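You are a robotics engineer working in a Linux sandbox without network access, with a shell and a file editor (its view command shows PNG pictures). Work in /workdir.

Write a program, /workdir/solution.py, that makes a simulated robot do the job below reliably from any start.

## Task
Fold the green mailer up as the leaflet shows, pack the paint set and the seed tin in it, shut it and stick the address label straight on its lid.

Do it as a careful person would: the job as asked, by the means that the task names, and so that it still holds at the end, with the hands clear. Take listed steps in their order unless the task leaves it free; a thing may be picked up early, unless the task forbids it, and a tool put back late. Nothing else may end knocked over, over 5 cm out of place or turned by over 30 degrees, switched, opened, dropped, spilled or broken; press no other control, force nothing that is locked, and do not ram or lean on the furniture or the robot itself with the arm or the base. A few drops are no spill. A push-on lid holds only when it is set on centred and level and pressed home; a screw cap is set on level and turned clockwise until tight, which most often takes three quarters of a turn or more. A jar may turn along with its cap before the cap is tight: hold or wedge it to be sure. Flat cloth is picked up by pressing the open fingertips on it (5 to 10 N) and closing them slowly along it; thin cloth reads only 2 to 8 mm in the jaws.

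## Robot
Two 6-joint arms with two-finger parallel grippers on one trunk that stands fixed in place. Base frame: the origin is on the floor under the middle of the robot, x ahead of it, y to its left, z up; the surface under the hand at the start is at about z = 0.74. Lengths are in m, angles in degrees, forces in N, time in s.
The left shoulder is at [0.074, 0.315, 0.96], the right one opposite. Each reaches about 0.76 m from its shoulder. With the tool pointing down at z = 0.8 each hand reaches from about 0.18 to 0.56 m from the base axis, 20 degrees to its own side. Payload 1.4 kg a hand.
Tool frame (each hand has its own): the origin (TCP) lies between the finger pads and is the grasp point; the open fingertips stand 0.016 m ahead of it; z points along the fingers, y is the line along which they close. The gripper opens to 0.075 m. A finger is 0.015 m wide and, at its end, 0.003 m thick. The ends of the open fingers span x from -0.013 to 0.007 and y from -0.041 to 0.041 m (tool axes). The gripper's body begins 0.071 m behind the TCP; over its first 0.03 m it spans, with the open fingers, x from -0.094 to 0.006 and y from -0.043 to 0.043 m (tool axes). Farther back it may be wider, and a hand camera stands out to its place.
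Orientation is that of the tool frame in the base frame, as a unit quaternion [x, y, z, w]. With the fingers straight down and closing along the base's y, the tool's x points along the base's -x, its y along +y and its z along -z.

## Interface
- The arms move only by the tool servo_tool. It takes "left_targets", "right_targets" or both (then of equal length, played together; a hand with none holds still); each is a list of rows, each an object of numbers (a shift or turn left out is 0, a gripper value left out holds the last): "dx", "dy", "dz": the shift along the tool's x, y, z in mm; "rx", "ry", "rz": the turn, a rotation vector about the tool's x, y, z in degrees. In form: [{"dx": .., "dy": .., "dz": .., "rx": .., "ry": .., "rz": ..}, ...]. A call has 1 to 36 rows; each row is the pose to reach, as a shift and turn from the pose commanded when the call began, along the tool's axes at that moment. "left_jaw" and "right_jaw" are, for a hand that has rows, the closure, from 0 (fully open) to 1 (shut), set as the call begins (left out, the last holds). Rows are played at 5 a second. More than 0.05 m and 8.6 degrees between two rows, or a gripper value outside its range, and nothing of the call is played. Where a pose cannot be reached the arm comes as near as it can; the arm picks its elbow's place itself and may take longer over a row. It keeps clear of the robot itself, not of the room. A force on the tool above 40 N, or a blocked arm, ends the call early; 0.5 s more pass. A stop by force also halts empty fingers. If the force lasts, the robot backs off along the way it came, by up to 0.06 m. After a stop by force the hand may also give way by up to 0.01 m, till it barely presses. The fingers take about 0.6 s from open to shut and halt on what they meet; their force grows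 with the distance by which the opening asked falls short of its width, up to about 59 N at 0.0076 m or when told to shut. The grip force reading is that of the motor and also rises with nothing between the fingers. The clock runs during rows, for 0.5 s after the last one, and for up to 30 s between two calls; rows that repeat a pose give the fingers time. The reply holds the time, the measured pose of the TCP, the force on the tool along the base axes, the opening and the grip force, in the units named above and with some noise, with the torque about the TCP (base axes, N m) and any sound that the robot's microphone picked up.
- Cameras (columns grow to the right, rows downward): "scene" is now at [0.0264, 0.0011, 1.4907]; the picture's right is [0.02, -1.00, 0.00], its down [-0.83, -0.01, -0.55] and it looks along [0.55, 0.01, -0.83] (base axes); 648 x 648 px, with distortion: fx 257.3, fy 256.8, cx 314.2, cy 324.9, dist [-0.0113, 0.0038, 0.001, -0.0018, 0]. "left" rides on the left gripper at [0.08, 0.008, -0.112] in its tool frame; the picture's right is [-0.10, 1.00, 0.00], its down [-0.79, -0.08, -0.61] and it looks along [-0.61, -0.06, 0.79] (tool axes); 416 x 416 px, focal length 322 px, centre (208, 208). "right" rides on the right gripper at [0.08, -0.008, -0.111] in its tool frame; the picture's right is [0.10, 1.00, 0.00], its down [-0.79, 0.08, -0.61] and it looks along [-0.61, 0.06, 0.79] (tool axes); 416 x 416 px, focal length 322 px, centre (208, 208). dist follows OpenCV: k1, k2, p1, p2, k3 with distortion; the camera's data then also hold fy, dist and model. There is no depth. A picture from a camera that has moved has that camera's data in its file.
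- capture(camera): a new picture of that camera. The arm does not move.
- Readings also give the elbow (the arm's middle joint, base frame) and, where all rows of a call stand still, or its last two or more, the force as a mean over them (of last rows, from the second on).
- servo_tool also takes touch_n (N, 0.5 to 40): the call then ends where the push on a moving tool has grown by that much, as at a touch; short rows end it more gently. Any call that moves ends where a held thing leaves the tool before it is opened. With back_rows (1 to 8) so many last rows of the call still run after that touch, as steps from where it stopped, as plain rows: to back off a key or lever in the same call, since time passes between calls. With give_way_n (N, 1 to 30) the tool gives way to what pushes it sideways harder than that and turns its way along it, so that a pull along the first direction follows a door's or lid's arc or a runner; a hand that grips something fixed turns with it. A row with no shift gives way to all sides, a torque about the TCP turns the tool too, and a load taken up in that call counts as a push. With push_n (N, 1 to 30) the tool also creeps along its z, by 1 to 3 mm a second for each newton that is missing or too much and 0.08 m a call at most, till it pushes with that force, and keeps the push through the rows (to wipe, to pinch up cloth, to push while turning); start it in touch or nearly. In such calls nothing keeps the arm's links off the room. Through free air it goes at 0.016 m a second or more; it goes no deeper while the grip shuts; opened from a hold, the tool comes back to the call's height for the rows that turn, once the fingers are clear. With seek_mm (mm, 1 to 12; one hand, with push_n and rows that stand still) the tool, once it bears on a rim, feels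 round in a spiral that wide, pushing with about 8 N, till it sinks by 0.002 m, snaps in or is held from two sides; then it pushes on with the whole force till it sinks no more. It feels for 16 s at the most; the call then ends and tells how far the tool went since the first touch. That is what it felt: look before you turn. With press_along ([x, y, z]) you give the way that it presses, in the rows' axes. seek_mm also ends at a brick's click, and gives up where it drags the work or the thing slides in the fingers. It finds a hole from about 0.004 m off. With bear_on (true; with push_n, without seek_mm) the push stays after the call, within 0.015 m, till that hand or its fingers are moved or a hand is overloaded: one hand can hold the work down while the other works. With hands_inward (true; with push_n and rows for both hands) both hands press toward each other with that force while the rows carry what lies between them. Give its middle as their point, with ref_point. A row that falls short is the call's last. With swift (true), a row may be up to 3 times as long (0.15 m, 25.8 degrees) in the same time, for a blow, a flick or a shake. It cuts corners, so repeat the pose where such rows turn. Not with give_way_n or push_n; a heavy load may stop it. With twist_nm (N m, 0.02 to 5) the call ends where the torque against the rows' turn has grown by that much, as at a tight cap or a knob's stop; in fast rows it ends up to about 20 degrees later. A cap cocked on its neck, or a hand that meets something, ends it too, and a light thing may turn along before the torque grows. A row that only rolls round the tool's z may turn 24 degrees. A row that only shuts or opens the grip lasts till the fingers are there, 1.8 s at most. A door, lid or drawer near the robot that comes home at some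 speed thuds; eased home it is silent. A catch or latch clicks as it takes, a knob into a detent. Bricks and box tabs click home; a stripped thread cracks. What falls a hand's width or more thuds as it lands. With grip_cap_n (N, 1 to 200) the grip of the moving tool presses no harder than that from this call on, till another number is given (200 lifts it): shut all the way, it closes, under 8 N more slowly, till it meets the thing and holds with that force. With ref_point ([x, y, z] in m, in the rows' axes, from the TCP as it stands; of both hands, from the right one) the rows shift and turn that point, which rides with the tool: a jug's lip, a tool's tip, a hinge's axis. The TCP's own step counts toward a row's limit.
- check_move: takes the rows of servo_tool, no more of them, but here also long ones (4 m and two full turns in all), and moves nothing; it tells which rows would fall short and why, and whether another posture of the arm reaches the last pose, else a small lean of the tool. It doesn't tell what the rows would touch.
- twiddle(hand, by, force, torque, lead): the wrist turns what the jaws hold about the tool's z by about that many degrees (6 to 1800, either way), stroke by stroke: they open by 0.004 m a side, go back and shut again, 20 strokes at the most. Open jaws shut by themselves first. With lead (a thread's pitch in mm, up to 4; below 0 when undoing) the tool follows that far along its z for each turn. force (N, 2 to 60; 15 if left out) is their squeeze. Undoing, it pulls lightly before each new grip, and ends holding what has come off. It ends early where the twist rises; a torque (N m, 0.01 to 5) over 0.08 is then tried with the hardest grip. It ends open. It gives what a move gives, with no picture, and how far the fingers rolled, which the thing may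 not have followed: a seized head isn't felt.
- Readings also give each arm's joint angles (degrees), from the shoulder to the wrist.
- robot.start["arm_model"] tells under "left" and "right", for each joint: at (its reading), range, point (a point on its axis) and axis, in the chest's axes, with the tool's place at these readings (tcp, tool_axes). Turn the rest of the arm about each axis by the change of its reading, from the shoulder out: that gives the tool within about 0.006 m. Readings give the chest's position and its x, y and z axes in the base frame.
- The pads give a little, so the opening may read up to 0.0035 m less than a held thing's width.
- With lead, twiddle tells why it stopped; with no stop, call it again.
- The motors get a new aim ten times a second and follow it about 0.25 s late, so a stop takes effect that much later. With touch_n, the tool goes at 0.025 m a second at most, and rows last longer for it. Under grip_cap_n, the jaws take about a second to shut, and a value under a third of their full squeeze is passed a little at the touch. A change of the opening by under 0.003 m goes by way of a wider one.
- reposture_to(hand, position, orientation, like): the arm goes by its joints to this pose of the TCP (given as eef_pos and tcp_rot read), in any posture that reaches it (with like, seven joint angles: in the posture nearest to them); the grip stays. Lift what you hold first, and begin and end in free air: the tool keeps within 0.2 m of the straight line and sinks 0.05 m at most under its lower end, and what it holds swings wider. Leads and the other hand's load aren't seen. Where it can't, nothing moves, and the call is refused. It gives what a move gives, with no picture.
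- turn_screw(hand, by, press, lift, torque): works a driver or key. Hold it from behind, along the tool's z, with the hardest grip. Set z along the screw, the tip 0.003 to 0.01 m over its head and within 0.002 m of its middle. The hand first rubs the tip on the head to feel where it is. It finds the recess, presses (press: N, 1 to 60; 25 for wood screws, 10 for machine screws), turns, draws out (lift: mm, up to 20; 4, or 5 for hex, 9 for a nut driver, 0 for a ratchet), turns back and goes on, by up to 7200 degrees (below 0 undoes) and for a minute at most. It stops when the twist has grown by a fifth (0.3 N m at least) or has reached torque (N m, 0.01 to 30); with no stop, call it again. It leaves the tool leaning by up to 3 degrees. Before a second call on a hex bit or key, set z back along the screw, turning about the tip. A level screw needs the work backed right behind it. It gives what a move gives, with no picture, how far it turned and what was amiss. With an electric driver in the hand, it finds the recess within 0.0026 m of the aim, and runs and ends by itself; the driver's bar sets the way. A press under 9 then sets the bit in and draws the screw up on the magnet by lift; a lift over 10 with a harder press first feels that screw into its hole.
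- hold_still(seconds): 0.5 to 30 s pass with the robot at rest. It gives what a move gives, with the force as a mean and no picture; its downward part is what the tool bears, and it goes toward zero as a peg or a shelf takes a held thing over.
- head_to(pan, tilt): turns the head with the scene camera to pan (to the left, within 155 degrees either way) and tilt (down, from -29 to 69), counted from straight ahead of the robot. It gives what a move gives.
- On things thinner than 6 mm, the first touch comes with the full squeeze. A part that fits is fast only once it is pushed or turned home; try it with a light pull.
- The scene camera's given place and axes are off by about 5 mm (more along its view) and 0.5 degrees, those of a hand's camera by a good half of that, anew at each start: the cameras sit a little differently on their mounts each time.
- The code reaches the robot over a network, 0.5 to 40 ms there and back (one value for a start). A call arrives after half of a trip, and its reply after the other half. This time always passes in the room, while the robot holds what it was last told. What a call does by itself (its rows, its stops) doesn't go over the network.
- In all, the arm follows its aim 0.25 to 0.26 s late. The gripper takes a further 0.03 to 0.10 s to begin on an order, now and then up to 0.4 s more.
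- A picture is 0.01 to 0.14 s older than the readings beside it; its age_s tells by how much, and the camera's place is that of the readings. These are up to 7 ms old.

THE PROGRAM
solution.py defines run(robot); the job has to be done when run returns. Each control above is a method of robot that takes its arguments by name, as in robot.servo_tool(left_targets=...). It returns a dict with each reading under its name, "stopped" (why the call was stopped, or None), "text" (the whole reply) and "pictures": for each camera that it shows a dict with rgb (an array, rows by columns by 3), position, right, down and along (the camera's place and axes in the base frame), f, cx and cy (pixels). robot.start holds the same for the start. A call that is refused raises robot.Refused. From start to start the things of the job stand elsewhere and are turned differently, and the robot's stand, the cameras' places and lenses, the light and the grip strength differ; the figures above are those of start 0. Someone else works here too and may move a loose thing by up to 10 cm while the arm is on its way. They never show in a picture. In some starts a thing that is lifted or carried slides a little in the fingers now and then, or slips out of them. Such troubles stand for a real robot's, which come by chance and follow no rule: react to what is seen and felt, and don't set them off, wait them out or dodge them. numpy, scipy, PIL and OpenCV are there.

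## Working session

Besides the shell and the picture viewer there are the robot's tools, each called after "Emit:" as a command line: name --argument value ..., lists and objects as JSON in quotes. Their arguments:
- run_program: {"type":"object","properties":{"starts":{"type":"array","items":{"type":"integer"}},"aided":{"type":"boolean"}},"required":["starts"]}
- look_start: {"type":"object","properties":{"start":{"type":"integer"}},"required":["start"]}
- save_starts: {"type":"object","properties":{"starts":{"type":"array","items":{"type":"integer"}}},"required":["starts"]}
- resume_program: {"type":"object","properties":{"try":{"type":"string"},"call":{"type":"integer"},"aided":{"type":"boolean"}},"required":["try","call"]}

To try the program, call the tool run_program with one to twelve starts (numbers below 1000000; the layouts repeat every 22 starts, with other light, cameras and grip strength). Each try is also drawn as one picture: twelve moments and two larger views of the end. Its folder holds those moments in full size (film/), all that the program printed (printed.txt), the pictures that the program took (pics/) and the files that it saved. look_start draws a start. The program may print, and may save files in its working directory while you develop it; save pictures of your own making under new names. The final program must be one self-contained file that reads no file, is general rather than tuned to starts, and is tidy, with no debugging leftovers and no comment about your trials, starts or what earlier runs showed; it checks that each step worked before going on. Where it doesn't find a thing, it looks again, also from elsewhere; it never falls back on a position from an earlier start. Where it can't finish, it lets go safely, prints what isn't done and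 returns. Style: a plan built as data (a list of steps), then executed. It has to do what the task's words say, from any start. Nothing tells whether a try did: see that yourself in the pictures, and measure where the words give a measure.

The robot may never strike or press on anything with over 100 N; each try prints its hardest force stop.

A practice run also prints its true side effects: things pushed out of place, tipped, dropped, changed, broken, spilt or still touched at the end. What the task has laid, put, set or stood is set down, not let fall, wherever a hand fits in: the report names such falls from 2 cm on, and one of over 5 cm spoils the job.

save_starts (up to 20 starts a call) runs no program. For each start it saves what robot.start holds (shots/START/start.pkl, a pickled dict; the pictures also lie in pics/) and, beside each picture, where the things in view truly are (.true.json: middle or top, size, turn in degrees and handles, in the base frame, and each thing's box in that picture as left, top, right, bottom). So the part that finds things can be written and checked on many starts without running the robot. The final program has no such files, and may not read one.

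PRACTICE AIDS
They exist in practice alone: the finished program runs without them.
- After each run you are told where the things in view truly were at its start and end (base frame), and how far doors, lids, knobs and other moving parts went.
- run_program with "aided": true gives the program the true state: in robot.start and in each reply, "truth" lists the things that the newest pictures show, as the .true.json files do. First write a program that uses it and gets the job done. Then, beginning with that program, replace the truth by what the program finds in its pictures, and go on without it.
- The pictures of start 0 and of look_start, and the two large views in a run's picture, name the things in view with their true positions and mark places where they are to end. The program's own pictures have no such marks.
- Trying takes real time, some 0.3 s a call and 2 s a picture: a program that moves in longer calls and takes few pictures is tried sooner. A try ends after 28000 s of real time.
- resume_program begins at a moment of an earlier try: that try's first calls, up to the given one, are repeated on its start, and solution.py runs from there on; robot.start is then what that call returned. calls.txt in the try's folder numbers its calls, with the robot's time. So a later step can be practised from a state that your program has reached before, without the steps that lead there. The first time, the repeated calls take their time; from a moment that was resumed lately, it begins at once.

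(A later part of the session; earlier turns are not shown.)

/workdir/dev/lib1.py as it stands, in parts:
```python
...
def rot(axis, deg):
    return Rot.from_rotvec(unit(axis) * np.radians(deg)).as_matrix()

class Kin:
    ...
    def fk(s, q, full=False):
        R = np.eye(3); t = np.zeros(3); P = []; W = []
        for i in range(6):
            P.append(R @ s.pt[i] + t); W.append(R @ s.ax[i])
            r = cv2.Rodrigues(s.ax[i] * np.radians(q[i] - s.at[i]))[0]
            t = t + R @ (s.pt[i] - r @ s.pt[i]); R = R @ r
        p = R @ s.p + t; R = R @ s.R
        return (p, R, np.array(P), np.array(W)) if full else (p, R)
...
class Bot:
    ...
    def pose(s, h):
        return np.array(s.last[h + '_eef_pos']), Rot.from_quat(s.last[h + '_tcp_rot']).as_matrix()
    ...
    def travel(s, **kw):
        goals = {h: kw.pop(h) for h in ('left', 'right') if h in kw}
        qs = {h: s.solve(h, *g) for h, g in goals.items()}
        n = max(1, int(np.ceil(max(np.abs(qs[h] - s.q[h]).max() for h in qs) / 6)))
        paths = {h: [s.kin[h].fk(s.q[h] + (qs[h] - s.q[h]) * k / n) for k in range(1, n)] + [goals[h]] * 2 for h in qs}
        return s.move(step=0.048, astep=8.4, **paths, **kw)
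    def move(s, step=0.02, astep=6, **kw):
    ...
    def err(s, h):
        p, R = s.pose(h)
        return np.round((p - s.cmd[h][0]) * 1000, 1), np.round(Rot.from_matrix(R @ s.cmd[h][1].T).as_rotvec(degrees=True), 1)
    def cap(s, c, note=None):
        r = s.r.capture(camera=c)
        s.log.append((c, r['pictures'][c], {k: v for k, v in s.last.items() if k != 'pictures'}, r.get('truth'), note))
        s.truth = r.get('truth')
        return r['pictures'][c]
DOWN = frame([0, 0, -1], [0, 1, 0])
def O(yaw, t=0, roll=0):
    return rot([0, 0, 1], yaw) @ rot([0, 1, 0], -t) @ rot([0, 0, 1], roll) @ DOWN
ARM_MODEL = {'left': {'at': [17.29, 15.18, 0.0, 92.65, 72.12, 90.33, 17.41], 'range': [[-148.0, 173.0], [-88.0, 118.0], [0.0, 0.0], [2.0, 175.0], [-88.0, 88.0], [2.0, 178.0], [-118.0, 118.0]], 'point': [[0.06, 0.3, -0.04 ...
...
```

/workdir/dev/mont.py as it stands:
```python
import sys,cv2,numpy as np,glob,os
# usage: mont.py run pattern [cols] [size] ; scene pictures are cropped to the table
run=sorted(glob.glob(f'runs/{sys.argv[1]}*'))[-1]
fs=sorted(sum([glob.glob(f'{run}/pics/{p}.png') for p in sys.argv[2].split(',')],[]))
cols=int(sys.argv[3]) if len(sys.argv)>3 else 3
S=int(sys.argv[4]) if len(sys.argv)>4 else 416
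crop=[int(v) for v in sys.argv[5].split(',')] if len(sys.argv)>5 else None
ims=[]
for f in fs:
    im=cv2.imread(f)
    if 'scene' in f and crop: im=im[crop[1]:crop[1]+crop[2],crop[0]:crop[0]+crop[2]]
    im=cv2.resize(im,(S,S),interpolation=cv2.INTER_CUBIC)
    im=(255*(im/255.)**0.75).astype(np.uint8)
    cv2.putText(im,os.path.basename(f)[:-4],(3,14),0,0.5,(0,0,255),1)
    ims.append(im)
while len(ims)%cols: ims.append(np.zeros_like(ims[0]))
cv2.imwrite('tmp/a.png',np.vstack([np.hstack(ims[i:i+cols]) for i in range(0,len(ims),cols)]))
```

View /workdir/tmp/a.png

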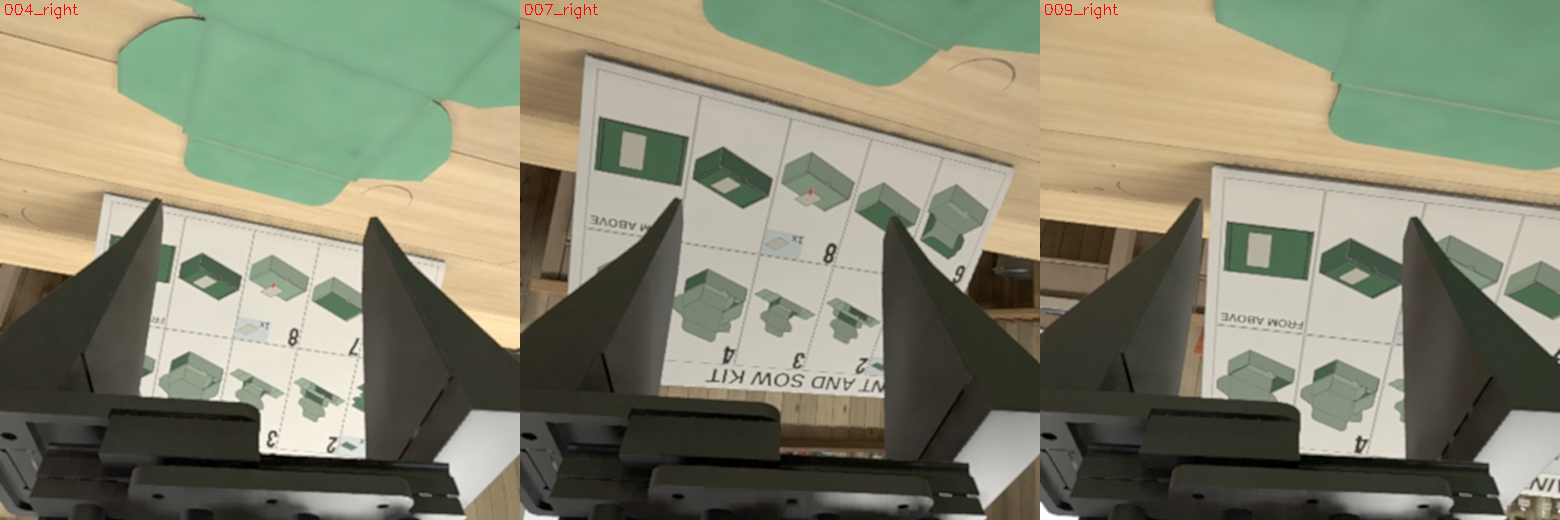

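Emit:
run_program --starts '[16]' --aided true

```text
start 16: the program ran to its end; ended at 110 s after 58 calls; force stops 0; side effects: none; picture: runs/005_start16/film.png
truly, at the start (base frame, m): green mailer middle [0.44, 0.021, 0.741], turned -94.0 degrees; paint set middle [0.459, 0.448, 0.758], turned 6.0 degrees; green mailer inside top [0.444, 0.021, 0.743], turned -94.0 degrees; seed tin middle [0.468, 0.358, 0.758], turned 6.0 degrees; address label middle [0.467, -0.293, 0.815], turned -100.0 degrees; green mailer left front ear middle [0.36, 0.141, 0.741], turned to -0.0 degrees (shut 90.0, open 0.0); green mailer left wall top middle [0.45, 0.181, 0.741], turned to 0.0 degrees (shut 90.0, open 0.0); green mailer left inner wall middle [0.452, 0.215, 0.741], turned to 0.0 degrees (shut 90.0, open 0.0); green mailer left outer wall middle [0.447, 0.146, 0.741], turned to -0.0 degrees (shut 90.0, open 0.0); green mailer front wall middle [0.352, 0.026, 0.741], turned to 0.0 degrees (shut 90.0, open 0.0); green mailer left back ear middle [0.533, 0.13, 0.741], turned to 0.0 degrees (shut 90.0, open 0.0); label feeder middle [0.511, -0.301, 0.777], turned -100.0 degrees; gift board middle [0.464, 0.4, 0.744], turned 6.0 degrees; green mailer back wall middle [0.528, 0.016, 0.741], turned to -0.0 degrees (shut 90.0, open 0.0); green mailer right inner wall middle [0.428, -0.173, 0.741], turned to 0.0 degrees (shut 90.0, open 0.0); green mailer right front ear middle [0.346, -0.088, 0.741], turned to -0.0 degrees (shut 90.0, open 0.0)
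truly, at the end (base frame, m): green mailer middle [0.44, 0.021, 0.741], turned -94.0 degrees; paint set middle [0.459, 0.448, 0.758], turned 6.0 degrees; green mailer inside top [0.444, 0.021, 0.743], turned -94.0 degrees; seed tin middle [0.468, 0.358, 0.758], turned 6.0 degrees; address label middle [0.467, -0.293, 0.815], turned -100.0 degrees; green mailer front wall middle [0.352, 0.026, 0.741], turned to 0.0 degrees (shut 90.0, open 0.0); green mailer right front ear middle [0.346, -0.088, 0.741], turned to -0.0 degrees (shut 90.0, open 0.0); green mailer right outer wall middle [0.432, -0.104, 0.741], turned to -0.0 degrees (shut 90.0, open 0.0); green mailer right wall top middle [0.43, -0.139, 0.741], turned to 0.0 degrees (shut 90.0, open 0.0); green mailer right inner wall middle [0.428, -0.173, 0.741], turned to 0.0 degrees (shut 90.0, open 0.0); green mailer back wall middle [0.528, 0.016, 0.741], turned to -0.0 degrees (shut 90.0, open 0.0); green mailer left front ear middle [0.36, 0.141, 0.741], turned to -0.0 degrees (shut 90.0, open 0.0); green mailer left outer wall middle [0.447, 0.146, 0.741], turned to -0.0 degrees (shut 90.0, open 0.0); green mailer right back ear middle [0.519, -0.099, 0.741], turned to 0.0 degrees (shut 90.0, open 0.0); green mailer left wall top middle [0.45, 0.181, 0.741], turned to 0.0 degrees (shut 90.0, open 0.0); green mailer left back ear middle [0.533, 0.13, 0.741], turned to 0.0 degrees (shut 90.0, open 0.0)
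truly, parts that move: green mailer left front ear turns from 90 (shut) to 0 (open) degrees: -0 at the start, -0 to -0 on the way, -0 at the end; green mailer left wall top turns from 90 (shut) to 0 (open) degrees: 0 at the start, 0 to 0 on the way, 0 at the end; green mailer left inner wall turns from 90 (shut) to 0 (open) degrees: 0 at the start, 0 to 0 on the way, 0 at the end; green mailer left outer wall turns from 90 (shut) to 0 (open) degrees: -0 at the start, -0 to -0 on the way, -0 at the end; green mailer front wall turns from 90 (shut) to 0 (open) degrees: 0 at the start, 0 to 0 on the way, 0 at the end; green mailer left back ear turns from 90 (shut) to 0 (open) degrees: 0 at the start, 0 to 0 on the way, 0 at the end; green mailer back wall turns from 90 (shut) to 0 (open) degrees: -0 at the start, -0 to -0 on the way, -0 at the end; green mailer right inner wall turns from 90 (shut) to 0 (open) degrees: 0 at the start, 0 to 0 on the way, 0 at the end
```

```bash
cd /workdir; cat runs/005*/out.txt | head -30 | cut -c1-80; cat > dev/cam.py <<'E'
import numpy as np,cv2,pickle,json,glob
def camR(p): return np.column_stack([p['right'],p['down'],p['along']])
def project(p,X,R=None,t=None):
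    R=camR(p) if R is None else R; t=np.array(p['position']) if t is None else t
    c=(X-t)@R; x=c[...,0]/c[...,2]; y=c[...,1]/c[...,2]
    if 'dist' in p:
        k1,k2,p1,p2,k3=p['dist']; r=x*x+y*y; g=1+r*(k1+r*(k2+r*k3))
        x,y=x*g+2*p1*x*y+p2*(r+2*x*x), y*g+p1*(r+2*y*y)+2*p2*x*y
    return np.stack([p['f']*x+p['cx'],p.get('fy',p['f'])*y+p['cy']],-1)
def load(run): return pickle.load(open(sorted(glob.glob(f'runs/{run}*'))[-1]+'/log.pkl','rb'))
E
python3 - <<'E'
exec(open('dev/cam.py').read())
L=load('005')
ims=[cv2.resize(np.rot90(l[1]['rgb'],2)[90:390,50:350,::-1],(520,520),interpolation=cv2.INTER_CUBIC) for l in L[-7:-1]]
g=np.vstack([np.hstack(ims[:3]),np.hstack(ims[3:])])
cv2.imwrite('tmp/a.png',(255*(g/255.)**0.6).astype(np.uint8))
E
```

```text
(array([ 0.8, -0.2,  1.2]), array([ 0.6, -0.5, -0. ]))
(array([ 0.4, -0.5, -1.1]), array([-0.2,  0.2, -0.6]))
(array([-0.2,  0.6,  1.1]), array([ 0. , -0.3,  0.1]))
(array([-0.2, -0.6,  0.5]), array([-0.2,  0.3, -0.2]))
(array([ 1. , -1.6,  2. ]), array([ 0.1, -0.1,  0.1]))
(array([0.9, 0.7, 1.3]), array([ 0.2, -0.4, -0.5]))
(array([ 1. , -1.1, -3.5]), array([ 0.1,  0.4, -0.3]))
(array([0. , 0.7, 1.7]), array([-0.1, -0.2,  0. ]))
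(array([ 2.5, -0.7,  3.2]), array([ 0.6, -0.4, -0.3]))
(array([ 0.7, -0.2,  0.9]), array([ 0.3, -0.1, -0.1]))
(array([-0.2,  0.2,  1.5]), array([-0. , -0.1,  0. ]))
(array([-0.1,  1. , -2.4]), array([0.2, 0.2, 0.2]))
(array([ 0.1, -0.7,  0.7]), array([-0.1, -0.1, -0. ]))
(array([ 1. ,  1.8, -1.2]), array([0.2, 0.2, 0.4]))
(array([1. , 0.3, 0.2]), array([-0.2, -0.3,  0.2]))
(array([-0.4,  0. ,  0.9]), array([-0.2, -0.3,  0.1]))
(array([ 0.2,  1.5, -2.9]), array([0.1, 0.2, 0.1]))
(array([-0.2, -1. ,  0.3]), array([ 0. , -0. , -0.2]))
(array([ 1.3, -0.4,  0. ]), array([-0.4, -0.2,  0.2]))
(array([ 0.9, -0.3, -0.6]), array([0. , 0.1, 0.1]))
(array([1.9, 0.8, 1.3]), array([-0. , -0.2, -0.2]))
(array([1.3, 0.3, 1.9]), array([-0.4, -0.4, -0.1]))
(array([1.9, 0.8, 1.2]), array([-0.2, -0.2,  0.2]))
  ! 100.8 {'left hand out of reach, approached as far as the arm can': 'row 11 (
(array([-2.4, 10.2,  0.1]), array([ 0.2,  0.1, 26.8]))
(array([-1.9,  9.9, -0.8]), array([ 0. ,  0.2, 26.8]))
  ! 108.1 {'left hand out of reach, approached as far as the arm can': 'row 27 (
(array([-10.3,   5.1,  -2.7]), array([ 0.2,  0.4, 16. ]))
(array([-9.2,  5.4, -1.2]), array([ 0.1,  0.1, 15.9]))
```

View /workdir/tmp/a.png

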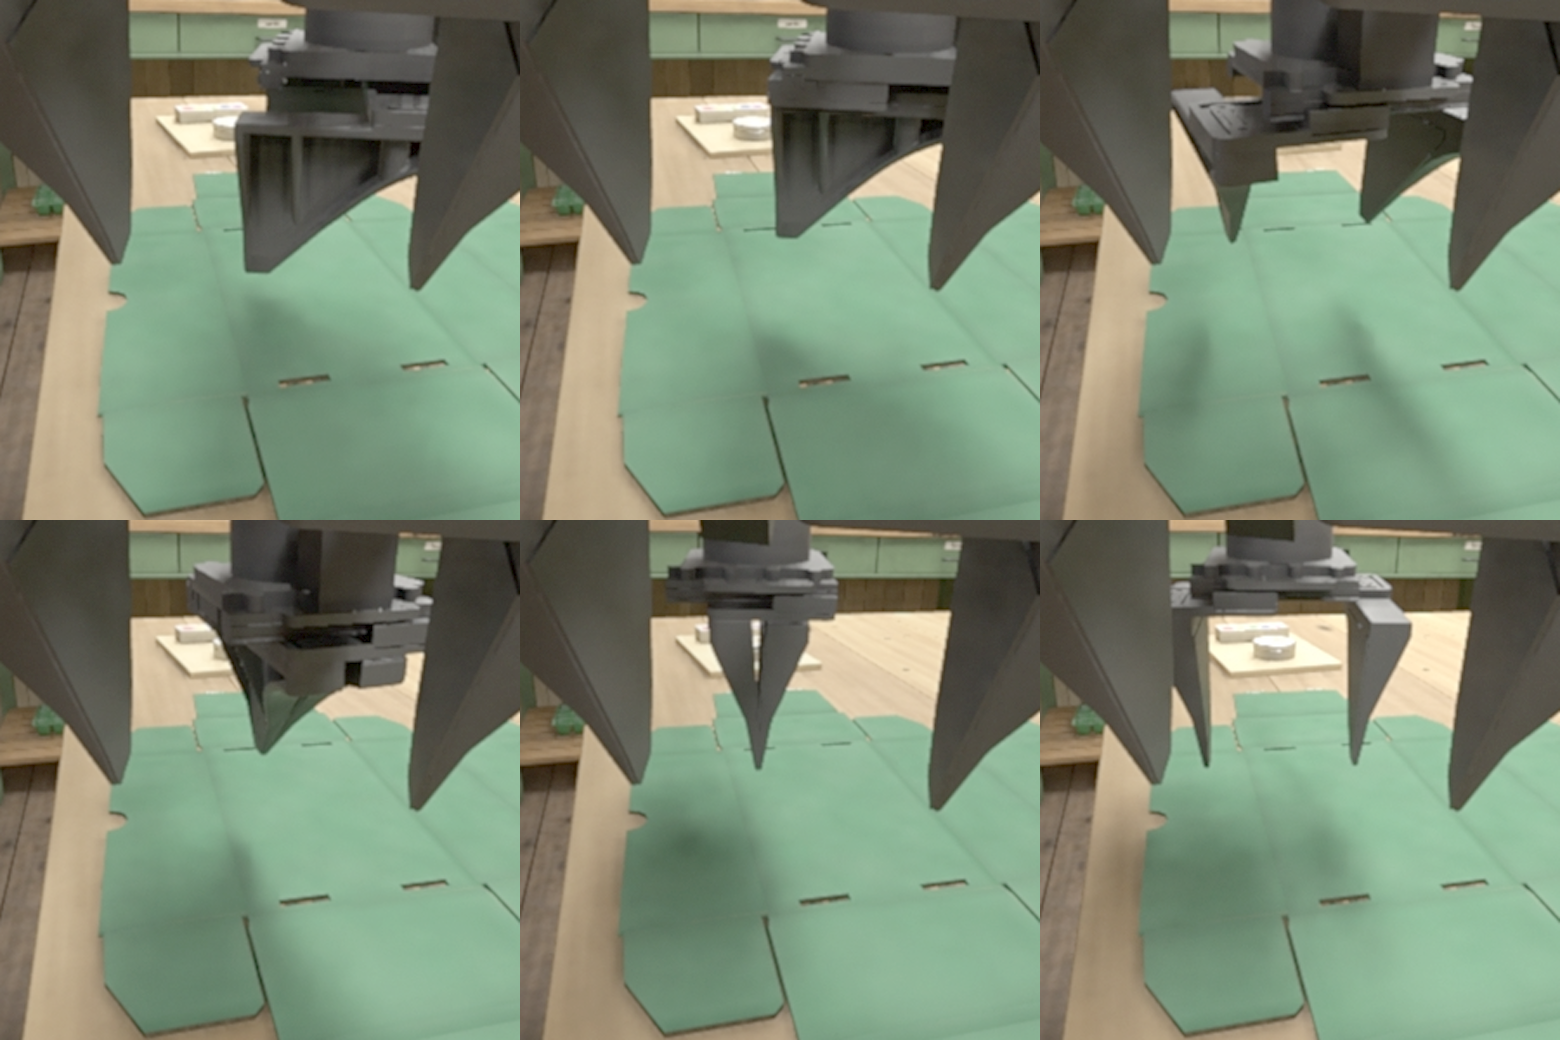

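```bash
cd /workdir; grep '!' runs/005*/out.txt; python3 - <<'E'
exec(open('dev/cam.py').read())
L=load('005')
a=np.radians(-93.6);R=np.array([[np.cos(a),-np.sin(a),0],[np.sin(a),np.cos(a),0],[0,0,1]]);c=np.array([0.44,0.021,0.743])
k=1.0
u,v=np.meshgrid(np.arange(-250,250,1/k),np.arange(300,-140,-1/k))
X=np.stack([u,v,0*u],-1)/1000@R.T+c
ims=[]
for i in (0,1,2,3,11,12):
    p=L[i][1];m=project(p,X).astype(np.float32)
    ims.append(cv2.remap(p['rgb'][...,::-1],m[...,0],m[...,1],cv2.INTER_CUBIC))
cv2.imwrite('tmp/a.png',np.vstack([np.hstack(ims[:3]),np.hstack(ims[3:])]))
E
```

```text
  ! 100.8 {'left hand out of reach, approached as far as the arm can': 'row 11 (row 11: the arm would meet the other arm; short by 0.002 m and 7.0 degrees)'}
  ! 108.1 {'left hand out of reach, approached as far as the arm can': 'row 27 (row 27: joint 6 at its end (1 is at the shoulder); short by 0.002 m and 4.0 degrees)'}
```

View /workdir/tmp/a.png

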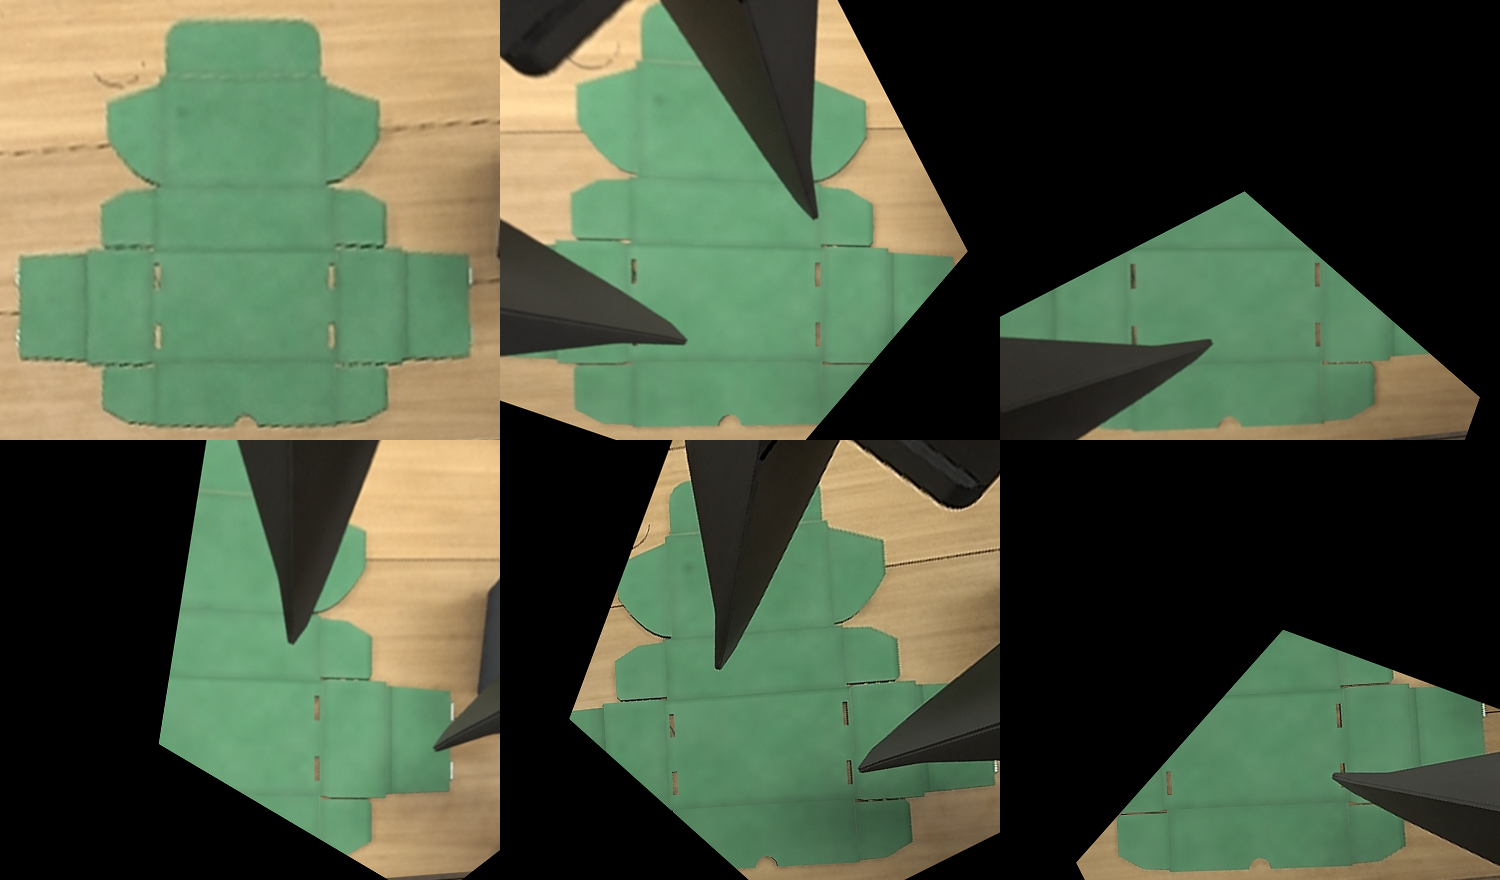

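```bash
cd /workdir; cat > dev/flat.py <<'E'
from scipy.optimize import least_squares
from scipy.ndimage import map_coordinates
from scipy.spatial.transform import Rotation as Rot
HALF=np.array([(0,-109.5),(7,-112.5),(10,-119.5),(90,-119.5),(90,-117),(120,-117),(142,-103),(142,-62),(139,-59.5),(135,-58),(139,-56.5),(156.4,-56.5),(156.4,-52.5),(225,-52.5),(225,52.5),(156.4,52.5),(156.4,56.5),(139,56.5),(135,58),(139,59.5),(142,62),(142,103),(120,117),(88,118),(88,121),(100,126),(113,136),(126,152),(136,170),(136,204),(82,224),(82,229),(77,229),(77,268),(72,280),(60,285),(0,285)],float)
def outline(half,step=4):
    P=np.vstack([half,(half*[-1,1])[-2:0:-1]]);X=[];N=[]
    for a,b in zip(P,np.roll(P,-1,0)):
        l=np.linalg.norm(b-a)
        if l<10: continue
        t=(b-a)/l
        for s in np.linspace(3,l-3,max(1,int(l/step))):
            x=a+t*s
            if abs(x[0])<105 and 110<x[1]<130: continue
            X.append(x);N.append([t[1],-t[0]])
    X=np.array(X);N=np.array(N)
    return np.c_[X/1000,0*X[:,0]],np.c_[N,0*X[:,0]],P
def green(rgb):
    f=rgb.astype(np.float32); return (f[...,1]-f[...,0])/(f.sum(-1)+60)
def fit_flat(p,Rm,c,half=HALF,ranges=(50,30,16,8,4,4),x0=None):
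    X,N,_=outline(half);X=X@Rm.T+c;N=N@Rm.T
    f=p['rgb'].astype(np.float32)
    G=cv2.GaussianBlur(f[...,1]-f[...,0],(0,0),0.7);V=f.max(-1)
    R0=camR(p);t0=np.array(p['position']);x=np.zeros(6) if x0 is None else x0
    pr=lambda x,X:project(p,X,Rot.from_rotvec(x[:3]).as_matrix()@R0,t0+x[3:])
    front=((X-t0)@R0)[:,2]>0.03;X=X[front];N=N[front]
    H,W=G.shape
    for rg in ranges:
        u=pr(x,X);T=np.cross([0,0,1],N);d=pr(x,X+T*1e-3)-u;n=np.c_[d[:,1],-d[:,0]];n/=np.linalg.norm(n,axis=1)[:,None]
        n*=np.sign(((pr(x,X+N*1e-3)-u)*n).sum(1))[:,None]
        s=np.arange(-rg-4,rg+4.01,0.5);S=u[:,None]+s[None,:,None]*n[:,None]
        g=map_coordinates(G,[S[...,1],S[...,0]],order=1,cval=np.nan);v=map_coordinates(V,[S[...,1],S[...,0]],order=1)
        e=g[:,7:-9]-g[:,9:-7]
        ok=(g[:,:-16]>20)&(g[:,16:]<-10)&(v[:,16:]>70)
        e=np.where(ok,np.nan_to_num(e),0);ss=s[8:-8]
        j=(e*np.exp(-0.5*(ss/rg)**2)).argmax(1);good=e.max(1)>5
        w=e*(np.abs(ss[None]-ss[j][:,None])<=1.5);off=(w*ss).sum(1)/(w.sum(1)+1e-9)
        tgt=(u+off[:,None]*n)[good];ng=n[good];Xg=X[good]
        if good.sum()<10: return None
        r=least_squares(lambda x:np.r_[((pr(x,Xg)-tgt)*ng).sum(1),x[:3]/0.08,x[3:]/0.015],x,loss='cauchy',f_scale=max(0.5,rg/6));x=r.x
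    return x,good.sum(),np.median(np.abs(r.fun)),(Xg,tgt,ng)
E
cat > dev/t1.py <<'E'
exec(open('dev/cam.py').read());exec(open('dev/flat.py').read())
L=load('005')
a=np.radians(-93.6);R=np.array([[np.cos(a),-np.sin(a),0],[np.sin(a),np.cos(a),0],[0,0,1]]);c=np.array([0.44,0.021,0.7428])
k=3.0
u,v=np.meshgrid(np.arange(0,240,1/k),np.arange(295,-130,-1/k))
st=[]
for l in L[:21]:
    p=l[1];r=fit_flat(p,R,c)
    if r is None: print('none');continue
    x=r[0];dR=Rot.from_rotvec(x[:3]).as_matrix()
    s=f'{l[0]} rot {np.round(np.degrees(x[:3]),1)} cam {np.round(x[3:]*1000,1)} n {r[1]} res {r[2]:.2f}'
    if l[0]!='scene':
        tcp=np.array(l[2][l[0]+'_eef_pos']);s+=f" tcp {np.round((dR@(tcp-p['position'])+p['position']+x[3:]-tcp)*1000,1)} q {np.round(l[2][l[0]+'_joint angles'])[[0,1,3,4,5,6]]}"
        if r[2]<0.7:
          for sg in (1,-1):
            X=np.stack([sg*u,v,0*u],-1)/1000@R.T+c
            m=project(p,X,dR@camR(p),p['position']+x[3:]).astype(np.float32)
            im=cv2.remap(p['rgb'][...,::-1],m[...,0],m[...,1],cv2.INTER_CUBIC).astype(np.float16)
            im[(im.max(-1)<75)|(np.linalg.norm(X-p['position'],axis=-1)>0.4)]=np.nan;st.append(im)
    print(s)
im=np.nan_to_num(np.stack([np.nanmedian(np.array([s[...,i] for s in st],np.float32),0) for i in range(3)],-1)).astype(np.uint8)
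for h in HALF: cv2.circle(im,(int(h[0]*k),int((295-h[1])*k)),2,(0,0,255),-1)
cv2.imwrite('tmp/a.png',im)
E
python3 dev/t1.py 2>&1 | grep -v Warn
```

```text
  im=np.nan_to_num(np.stack([np.nanmedian(np.array([s[...,i] for s in st],np.float32),0) for i in range(3)],-1)).astype(np.uint8)
scene rot [-0.2  0.  -0.3] cam [ 5.9 -1.2 -0.7] n 386 res 0.10
right rot [-3.7  0.8 -0.4] cam [ 7.1 -0.5  4.6] n 228 res 0.24 tcp [ 5.8 -8.1  0.2] q [36. 47. 52. 80. 90. -4.]
right rot [-3.7  2.4 -0.4] cam [15.5 -0.6 -0. ] n 86 res 0.09 tcp [11.2 -7.5 -1. ] q [ 42.  35.  73.  73.  90. -87.]
right rot [-4.1  1.6 -0.4] cam [ 6.4  0.5 -4.4] n 127 res 0.45 tcp [ 3.  -7.9 -2.7] q [31. 38. 68. 74. 90. 71.]
right rot [-5.   2.6  0.1] cam [14.5  5.5  6.7] n 109 res 0.17 tcp [ 9.3 -4.6  0.5] q [ 37.  28.  99.  53.  90. -53.]
right rot [-3.9  0.2 -0.4] cam [ 7.  -2.2 -0.1] n 126 res 0.39 tcp [  6.7 -10.3  -0.7] q [41. 37. 84. 58. 90. 41.]
right rot [-13.2  -4.8  -3.7] cam [-12.   40.9 -11.6] n 47 res 0.29 tcp [ -0.5  10.4 -12.9] q [27. 54. 61. 64. 90. -2.]
right rot [-3.8  1.1 -1.8] cam [-0.3 -1.6  0.2] n 120 res 0.42 tcp [ 0.4 -8.2 -5.3] q [ 39.  42.  81.  32.  92. -86.]
right rot [-3.9  2.5 -1.4] cam [ 6.8  2.9 -7.4] n 128 res 0.45 tcp [ 1.6 -5.8 -8.7] q [29. 41. 81. 33. 88. 84.]
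right rot [-4.1  4.4 -0.6] cam [  0.6 -11.  -10.9] n 109 res 0.17 tcp [ -4.1 -17.1 -23.2] q [31. 67. 29. 59. 88. -3.]
right rot [-5.5 -9.3 -3.3] cam [-45.5  16.4 -12.9] n 54 res 0.08 tcp [-23.8   1.6  -7.1] q [32. 24. 96. 70. 90. -2.]
left rot [ 2.3 -1.8 -3. ] cam [3.1 2.1 3. ] n 218 res 0.40 tcp [3.7 3.6 2.5] q [37. 47. 51. 81. 90. -3.]
left rot [ 2.1 -1.8 -3.1] cam [ 4.4 -8.7  6.5] n 106 res 0.14 tcp [ 5.1 -1.6  2.9] q [ 42.  35.  73.  72.  90. -88.]
left rot [ 2.9 -0.8 -3.1] cam [-5.2 -1.5 -2.8] n 148 res 0.40 tcp [-1.1  0.3  0.6] q [31. 38. 67. 74. 90. 71.]
left rot [ 3.  -2.8 -3. ] cam [ 3.4 -6.  14.3] n 83 res 0.11 tcp [ 5.   0.3 10. ] q [ 36.  28. 100.  52.  90. -53.]
left rot [ 2.4 -1.5 -3. ] cam [ 1.3  5.6 -1.4] n 127 res 0.18 tcp [3.8 5.8 0.5] q [42. 37. 85. 58. 90. 42.]
left rot [ 5.  -5.6 -3.7] cam [-14.3  -5.6  -5.1] n 41 res 0.07 tcp [-6.5 -0.6 -2.1] q [27. 54. 62. 64. 90. -2.]
left rot [ 2.7 -1.9 -1.7] cam [ 2.2 -4.3  7.4] n 134 res 0.41 tcp [3.2 1.  3. ] q [ 40.  41.  81.  32.  92. -86.]
left rot [ 3.6 -0.5 -1.9] cam [-4.5 -4.1 -5.3] n 124 res 0.29 tcp [-2.5 -1.1 -2.2] q [29. 42. 81. 33. 87. 84.]
left rot [ 3.  -0.7 -2.1] cam [6.8 6.1 5.4] n 116 res 0.15 tcp [4.8 6.2 2.6] q [31. 67. 30. 58. 88. -3.]
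left rot [-0.2 -0.9 -3.4] cam [ 6.5 13.3  8.3] n 99 res 0.33 tcp [ 6.  10.2  9.2] q [33. 24. 96. 70. 90. -2.]
```

View /workdir/tmp/a.png

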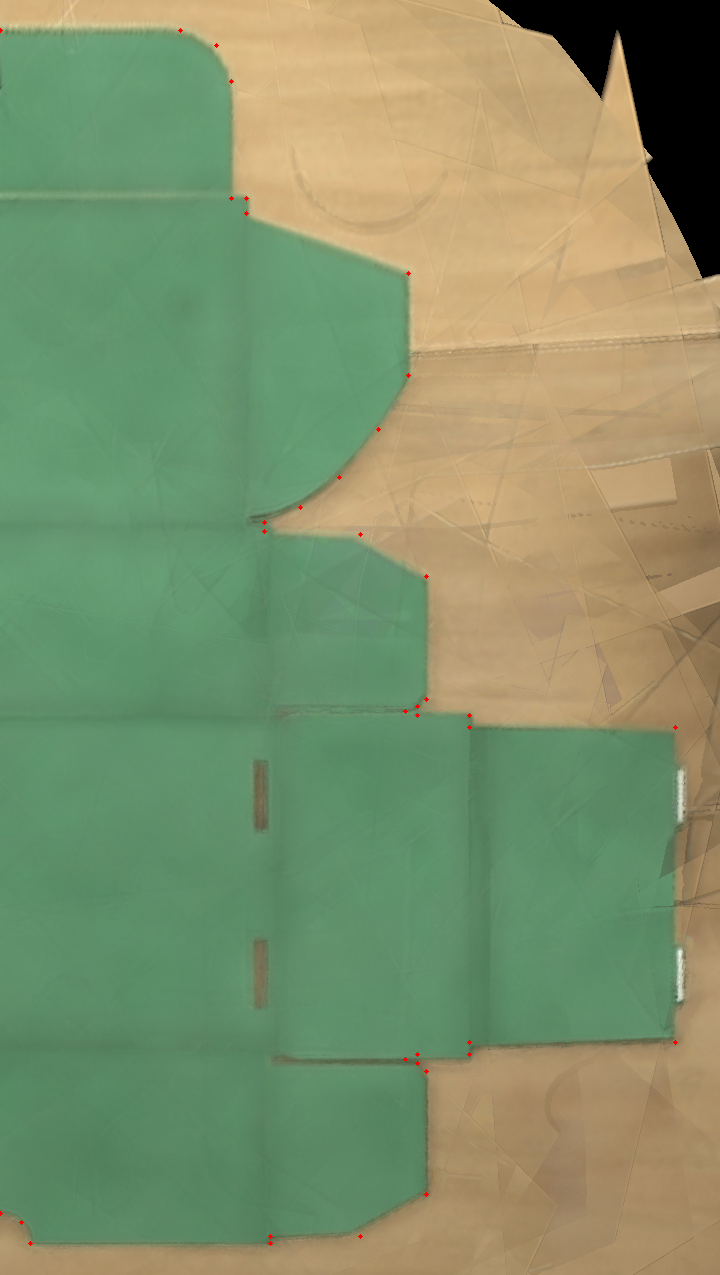

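```bash
cd /workdir; sed -i 's/(120,-117)/(118,-116.3)/; s/(120,117)/(118,116.3)/; s/(225,-52.5),(225,52.5)/(225.3,-51.5),(225.3,51.5)/; s/(156.4,-52.5)/(156.4,-53)/; s/(156.4,52.5)/(156.4,53)/; s/(139,-56.5),(156.4,-56.5)/(139,-57.5),(156.4,-57.5)/; s/(156.4,56.5),(139,56.5)/(156.4,57.5),(139,57.5)/' dev/flat.py
cat > dev/t2.py <<'E'
exec(open('dev/lib1.py').read());exec(open('dev/cam.py').read());exec(open('dev/flat.py').read())
np.set_printoptions(suppress=True,linewidth=160)
L=load('005')
Rm=rot([0,0,1],-93.6);c=np.array([0.44,0.021,0.7428])
K={h:Kin(ARM_MODEL[h],np.array([0,0,0.96]),np.eye(3)) for h in('left','right')}
for h in K:
    V=[l for l in L[1:21] if l[0]==h];k=K[h]
    def campose(l,x):
        q=np.array(l[2][h+'_joint angles'])[[0,1,3,4,5,6]]
        p0,R0,P,W=k.fk(q,True)
        lever=np.array([np.cross(P[5]-P[i],[0,0,-1])@W[i] for i in range(6)])
        dq=x[:6].copy();dq[1:4]+=x[12:15]*lever[1:4]/[0.4,0.3,0.1]
        p1,R1=k.fk(q+dq)
        p=l[1];Rc=R0.T@camR(p);tc=R0.T@(p['position']-p0)
        return R1@Rot.from_rotvec(x[6:9],degrees=True).as_matrix()@Rc,p1+R1@(tc+x[9:12]/1000),p1-p0,np.array(l[2][h+'_eef_pos'])-p0
    x=np.zeros(15);use=[0,2,4]
    for it in range(4):
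        M={}
        for i,l in enumerate(V):
            if it==0 and i not in use: continue
            R,t,_,_=campose(l,x);x0=np.r_[Rot.from_matrix(R@camR(l[1]).T).as_rotvec(),t-l[1]['position']]
            r=fit_flat(l[1],Rm,c,x0=x0,**({'ranges':(8,4)} if it else {}))
            if r: M[i]=r[3]
        def res(x,parts=False):
            o=[((project(V[i][1],m[0],*campose(V[i],x)[:2])-m[1])*m[2]).sum(1) for i,m in M.items()]
            return o if parts else np.r_[np.concatenate(o),x[:6]/3,x[6:9]/0.2,x[9:12]/2,x[12:]/0.5]
        x=least_squares(res,x,loss='soft_l1').x
    print(h,np.round(x,2))
    for i,o in zip(M,res(x,True)): print('  ',i,len(o),round(np.sqrt(np.mean(o**2)),2),np.round(campose(V[i],x)[2]*1000,1),np.round(campose(V[i],x)[3]*1000,1))
E
python3 dev/t2.py
```

```text
left [ 0.6   1.83 -3.96  0.05  2.45 -2.29 -0.69  0.31  0.04 -0.43 -1.56 -4.12 -1.3   4.16 -0.22]
   0 216 0.82 [ 3.9  2.6 -0.6] [-0.  -0.6 -0.2]
   1 106 1.08 [ 4.6 -0.6  0.5] [-0.1 -0.1 -0.1]
   2 147 0.78 [ 1.2  3.2 -3. ] [0.1 0.3 0.2]
   3 83 1.12 [6.6 0.6 0.6] [ 0.  -0.1  0.3]
   4 126 1.84 [ 3.6  2.7 -2.1] [0.3 0.2 0. ]
   5 42 1.8 [ 3.6  2.9 -0.1] [ 0.1 -0.3 -0.4]
   6 132 1.03 [1.7 0.6 0. ] [-0.2  0.2 -0.5]
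   7 123 2.47 [-0.6  2.3 -5.4] [-0.3 -0.2 -0.3]
   8 114 0.96 [ 1.2  2.6 -1.4] [ 0.4 -0.2  0.2]
   9 98 0.76 [ 6.3  2.9 -0.6] [ 0.1  0.2 -0.1]
right [  0.03 -10.26   4.72   3.17   2.54   0.81   0.58   1.12  -0.02  -5.04   1.04   2.05   9.9   -7.94   4.32]
   0 225 3.05 [-1.4 -9.1  4.6] [-0.5  0.2 -0.1]
   1 87 2.24 [ 1.  -8.6 12.8] [-0.   0.1  0.3]
   2 127 2.72 [-0.3 -8.3  7.4] [0.5 0.  0.2]
   3 96 4.65 [ 1.7 -7.2 16.6] [ 0.  -0.3 -0.1]
   4 124 1.84 [ 1.9 -7.2  9. ] [-0.4  0.4 -0.2]
   5 47 8.92 [-3.2 -9.   0.7] [0.1 0.  0.1]
   6 119 1.15 [ -2.3 -10.8   0.2] [ 0.4 -0.   0.7]
   7 128 2.16 [-1.7 -8.9 -3.4] [-0.2  0.6  0.1]
   8 108 1.61 [-10.7 -13.9 -17.8] [-0.3  0.3  0.1]
   9 57 9.21 [ 2.3 -6.3 16.7] [-0.2 -0.2 -0.1]
```

```bash
cd /workdir; cat > dev/x16.py <<'E'
np.set_printoptions(suppress=True, linewidth=200)
ERR={'right':([-4,1.5,-0.6],[5,-8,-1]),'left':([2.5,-1.5,-2.7],[3,2,0])}
class Box:
    R=rot([0,0,1],-93.6); c=np.array([0.44,0.021,0.74])
SH={'front wall':'F','back wall':'B','lid':'lid','tuck flap':'tuck'}
for s_ in ('left','right'):
    for n_,k_ in (('front ear','fe'),('back ear','be'),('outer wall','o'),('wall top','t'),('inner wall','i'),('lid wing','w')): SH[s_+' '+n_]=s_[0].upper()+k_
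def M(yaw,t=0,lean=0):
    "yaw 0: camera to the box's front; t tips the fingers away from the camera; lean turns about tool x"
    return rot([0,0,1],90)@O(yaw,t)@rot([1,0,0],lean)
def P(h,p,R,tip=(0,0,16)):
    Rw=Box.R@R; pw=Box.c+Box.R@(np.array(p,float)/1000)-Rw@np.array(tip)/1000
    return pw-np.array(ERR[h][1])/1000, Rot.from_rotvec(ERR[h][0],degrees=True).as_matrix().T@Rw
def where(b,h,tip=(0,0,16)):
    p,R=b.pose(h);R=Rot.from_rotvec(ERR[h][0],degrees=True).as_matrix()@R
    return Box.R.T@(p+np.array(ERR[h][1])/1000+R@np.array(tip)/1000-Box.c)*1000
def show(b,tag='',hands=('left','right')):
    s=f"{b.last['t']:.0f} {tag} "
    for h in hands: s+=f"{h[0]}{np.round(where(b,h),1)} e{np.round(Box.R.T@b.err(h)[0],1)} F{np.round(Box.R.T@b.last[h+'_force']).astype(int)} w{b.last[h+'_grip_width']*1000:.1f} "
    for t in b.last.get('truth',[]):
        n=t['name'][13:]
        if t['name']=='green mailer': s+=f"M{t['centre']} {t['yaw']:.0f} {t['tilt']} "
        elif n in SH and abs(t['now'])>0.4: s+=f"{SH[n]}={t['now']:.0f} "
    print(' '.join(s.split()))
PARK={'left':([0.25, 0.40, 0.98], DOWN),'right':([0.25, -0.40, 0.98], DOWN)}
E
cat > dev/e3.py <<'E'
def main(b):
    b.travel(**PARK,left_jaw=1,right_jaw=1); b.cap('scene')
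    RL=M(-70,35); RR=M(90,0,25)
    print(RR)
    if RR[1,2]<0: RR=M(90,0,-25)
    b.travel(left=P('left',[-70,10,60],RL),right=P('right',[65,-135,60],RR))
    b.cap('right');b.cap('left')
    for z in (12,8,4,0,-3,-6):
        b.move(left=P('left',[-70,10,z],RL),right=P('right',[65,-135,z+2],RR)); show(b,z)
    b.move(left=P('left',[-70,10,-10],RL),right=P('right',[65,-135,-1],RR)); show(b)
    for y in (-128,-124,-121,-118,-115):
        b.move(right=P('right',[65,y,-1],RR)); show(b,y,['right'])
    b.cap('right')
    for a in (3,6,10,15,20,30):
        b.move(right=P('right',[65,-56.5-58*np.cos(np.radians(a)),58*np.sin(np.radians(a))],RR)); show(b,f'a{a}',['right'])
    b.cap('right')
    b.move(right=P('right',[65,-135,25],RR)); show(b,'rel',['right'])
    b.cap('right')
E
cat dev/lib1.py dev/x16.py dev/e3.py > solution.py
```

```text
(no output)
```

Emit:
run_program --starts '[16]' --aided true

```text
start 16: the program ran to its end; ended at 20 s after 27 calls; force stops 0; side effects: kit box is still touched; picture: runs/006_start16/film.png
truly, at the start (base frame, m): green mailer middle [0.44, 0.021, 0.741], turned -94.0 degrees; paint set middle [0.459, 0.448, 0.758], turned 6.0 degrees; green mailer inside top [0.444, 0.021, 0.743], turned -94.0 degrees; seed tin middle [0.468, 0.358, 0.758], turned 6.0 degrees; address label middle [0.467, -0.293, 0.815], turned -100.0 degrees; green mailer left front ear middle [0.36, 0.141, 0.741], turned to -0.0 degrees (shut 90.0, open 0.0); green mailer left wall top middle [0.45, 0.181, 0.741], turned to 0.0 degrees (shut 90.0, open 0.0); green mailer left inner wall middle [0.452, 0.215, 0.741], turned to 0.0 degrees (shut 90.0, open 0.0); green mailer left outer wall middle [0.447, 0.146, 0.741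], turned to -0.0 degrees (shut 90.0, open 0.0); green mailer front wall middle [0.352, 0.026, 0.741], turned to 0.0 degrees (shut 90.0, open 0.0); green mailer left back ear middle [0.533, 0.13, 0.741], turned to 0.0 degrees (shut 90.0, open 0.0); label feeder middle [0.511, -0.301, 0.777], turned -100.0 degrees; gift board middle [0.464, 0.4, 0.744], turned 6.0 degrees; green mailer back wall middle [0.528, 0.016, 0.741], turned to -0.0 degrees (shut 90.0, open 0.0); green mailer right inner wall middle [0.428, -0.173, 0.741], turned to 0.0 degrees (shut 90.0, open 0.0); green mailer right front ear middle [0.346, -0.088, 0.741], turned to -0.0 degrees (shut 90.0, open 0.0)
truly, at the end (base frame, m): green mailer middle [0.446, 0.017, 0.741], turned -93.0 degrees; green mailer inside top [0.45, 0.017, 0.743], turned -93.0 degrees; seed tin middle [0.468, 0.358, 0.758], turned 6.0 degrees; address label middle [0.467, -0.293, 0.815], turned -100.0 degrees; green mailer left outer wall middle [0.452, 0.142, 0.741], turned to 0.0 degrees (shut 90.0, open 0.0); green mailer right front ear middle [0.354, -0.093, 0.742], turned to -0.0 degrees (shut 90.0, open 0.0); green mailer left wall top middle [0.454, 0.177, 0.742], turned to -0.0 degrees (shut 90.0, open 0.0); green mailer left back ear middle [0.538, 0.128, 0.742], turned to 0.0 degrees (shut 90.0, open 0.0); green mailer front wall middle [0.358, 0.022, 0.742], turned to 0.0 degrees (shut 90.0, open 0.0); green mailer left front ear middle [0.365, 0.136, 0.742], turned to 0.0 degrees (shut 90.0, open 0.0); green mailer back wall middle [0.534, 0.013, 0.741], turned to 0.0 degrees (shut 90.0, open 0.0); green mailer left inner wall middle [0.455, 0.211, 0.742], turned to -0.0 degrees (shut 90.0, open 0.0); green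 mailer right outer wall middle [0.44, -0.108, 0.741], turned to -0.0 degrees (shut 90.0, open 0.0); green mailer left lid wing middle [0.626, 0.114, 0.741], turned to 0.0 degrees (shut 90.0, open 0.0); green mailer right wall top middle [0.438, -0.142, 0.741], turned to 0.0 degrees (shut 90.0, open 0.0); green mailer lid middle [0.62, 0.009, 0.742], turned to -0.0 degrees (shut 90.0, open 0.0)
truly, parts that move: green mailer left front ear turns from 90 (shut) to 0 (open) degrees: -0 at the start, -0 to -0 on the way, 0 at the end; green mailer left wall top turns from 90 (shut) to 0 (open) degrees: 0 at the start, 0 to 0 on the way, -0 at the end; green mailer left inner wall turns from 90 (shut) to 0 (open) degrees: 0 at the start, 0 to 0 on the way, -0 at the end; green mailer left outer wall turns from 90 (shut) to 0 (open) degrees: -0 at the start, -0 to -0 on the way, 0 at the end; green mailer front wall turns from 90 (shut) to 0 (open) degrees: 0 at the start, 0 to 0 on the way, 0 at the end; green mailer left back ear turns from 90 (shut) to 0 (open) degrees: 0 at the start, 0 to 0 on the way, 0 at the end; green mailer back wall turns from 90 (shut) to 0 (open) degrees: -0 at the start, -0 to -0 on the way, 0 at the end; green mailer right inner wall turns from 90 (shut) to 0 (open) degrees: 0 at the start, 0 to 0 on the way, 0 at the end
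```

```bash
cd /workdir; R=$(ls -d runs/* | tail -1); cat $R/out.txt; python3 dev/mont.py $(basename $R) '0[0-9][1-9]_[lr]*,0[1-9]0_[lr]*' 3
```

```text
[[ 1.         -0.          0.        ]
 [-0.         -0.90630779  0.42261826]
 [ 0.         -0.42261826 -0.90630779]]
7 12 l[-70.4 13.2 13.9] e[-0.4 3.1 1.9] F[-1 -6 3] w0.0 r[ 62.2 -134.2 15.7] e[-2.8 0.8 1.7] F[ 2 -1 2] w0.0 M[0.44, 0.021, 0.741] -94 0
8 8 l[-70. 12.4 10.4] e[0.1 2.3 2.4] F[0 0 1] w0.0 r[ 63.3 -135.3 10.1] e[-1.7 -0.2 0.1] F[ 2 -1 2] w0.0 M[0.44, 0.021, 0.741] -94 0
9 4 l[-70.1 12.6 9.2] e[-0.1 2.5 5.2] F[0 1 3] w0.0 r[ 63. -135.1 6.5] e[-2. -0. 0.5] F[1 0 0] w0.0 M[0.44, 0.021, 0.741] -94 0
9 0 l[-70.3 12.9 8.8] e[-0.3 2.8 8.8] F[-1 -2 5] w0.0 r[ 62.8 -135. 3.2] e[-2.2 0.1 1.2] F[0 0 0] w0.0 M[0.44, 0.021, 0.741] -94 0
10 -3 l[-68.9 13. 8.7] e[ 1. 2.9 11.7] F[-2 -4 7] w0.0 r[ 63.2 -135.2 -0. ] e[-1.8 -0.1 1. ] F[ 3 -1 3] w0.0 M[0.441, 0.02, 0.741] -94 0
11 -6 l[-68.5 14.8 8.5] e[ 1.4 4.6 14.4] F[-1 -3 6] w0.0 r[ 63. -135.3 -0.1] e[-2. -0.2 3.9] F[ 1 -2 4] w0.0 M[0.442, 0.019, 0.741] -94 0
11 l[-66.8 16.2 8.2] e[ 2.9 6. 18. ] F[-4 -8 11] w0.0 r[ 62.8 -135.4 0.3] e[-2.2 -0.3 1.3] F[-1 1 -1] w0.0 M[0.443, 0.018, 0.741] -94 0
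12 -128 r[ 65. -128.7 0.3] e[ 0. -0.7 1.3] F[ 2 -1 1] w0.0 M[0.443, 0.018, 0.741] -94 0
13 -124 r[ 64.9 -125.1 0.7] e[-0.1 -1.1 1.7] F[ 1 -1 2] w0.0 M[0.443, 0.018, 0.741] -94 0
14 -121 r[ 65.2 -121.5 0.1] e[ 0.2 -0.5 1.1] F[ 3 -1 3] w0.0 M[0.443, 0.018, 0.741] -94 0
14 -118 r[ 66. -120.3 0.5] e[ 0.9 -2.2 1.5] F[ 1 -2 1] w0.0 M[0.444, 0.018, 0.741] -93 0
15 -115 r[ 66. -118.7 0.1] e[ 1. -3.5 1.2] F[ 2 -2 3] w0.0 M[0.445, 0.018, 0.741] -93 0
16 a3 r[ 65.1 -117.1 1.9] e[ 0.1 -2.6 -1. ] F[0 0 0] w0.0 M[0.446, 0.017, 0.741] -93 0
16 a6 r[ 64. -116.1 3.8] e[-1.1 -1.8 -2.3] F[-5 2 -3] w0.0 M[0.446, 0.017, 0.741] -93 0
17 a10 r[ 64.9 -114.9 7.8] e[-0.1 -1.2 -2.3] F[ 0 -1 -1] w0.0 M[0.446, 0.017, 0.741] -93 0
18 a15 r[ 65. -114.3 13. ] e[ 0. -1.7 -2. ] F[ 4 -1 1] w0.0 M[0.446, 0.017, 0.741] -93 0
18 a20 r[ 65.1 -113.3 18. ] e[ 0. -2.2 -1.8] F[ 4 -1 0] w0.0 M[0.446, 0.017, 0.741] -93 0
19 a30 r[ 65.9 -107.2 27.9] e[ 0.8 -0.5 -1.1] F[-1 -1 -2] w0.0 M[0.446, 0.017, 0.741] -93 0
20 rel r[ 65.7 -134.8 23.9] e[ 0.6 0.3 -1. ] F[ 0 1 -1] w0.0 M[0.446, 0.017, 0.741] -93 0
```

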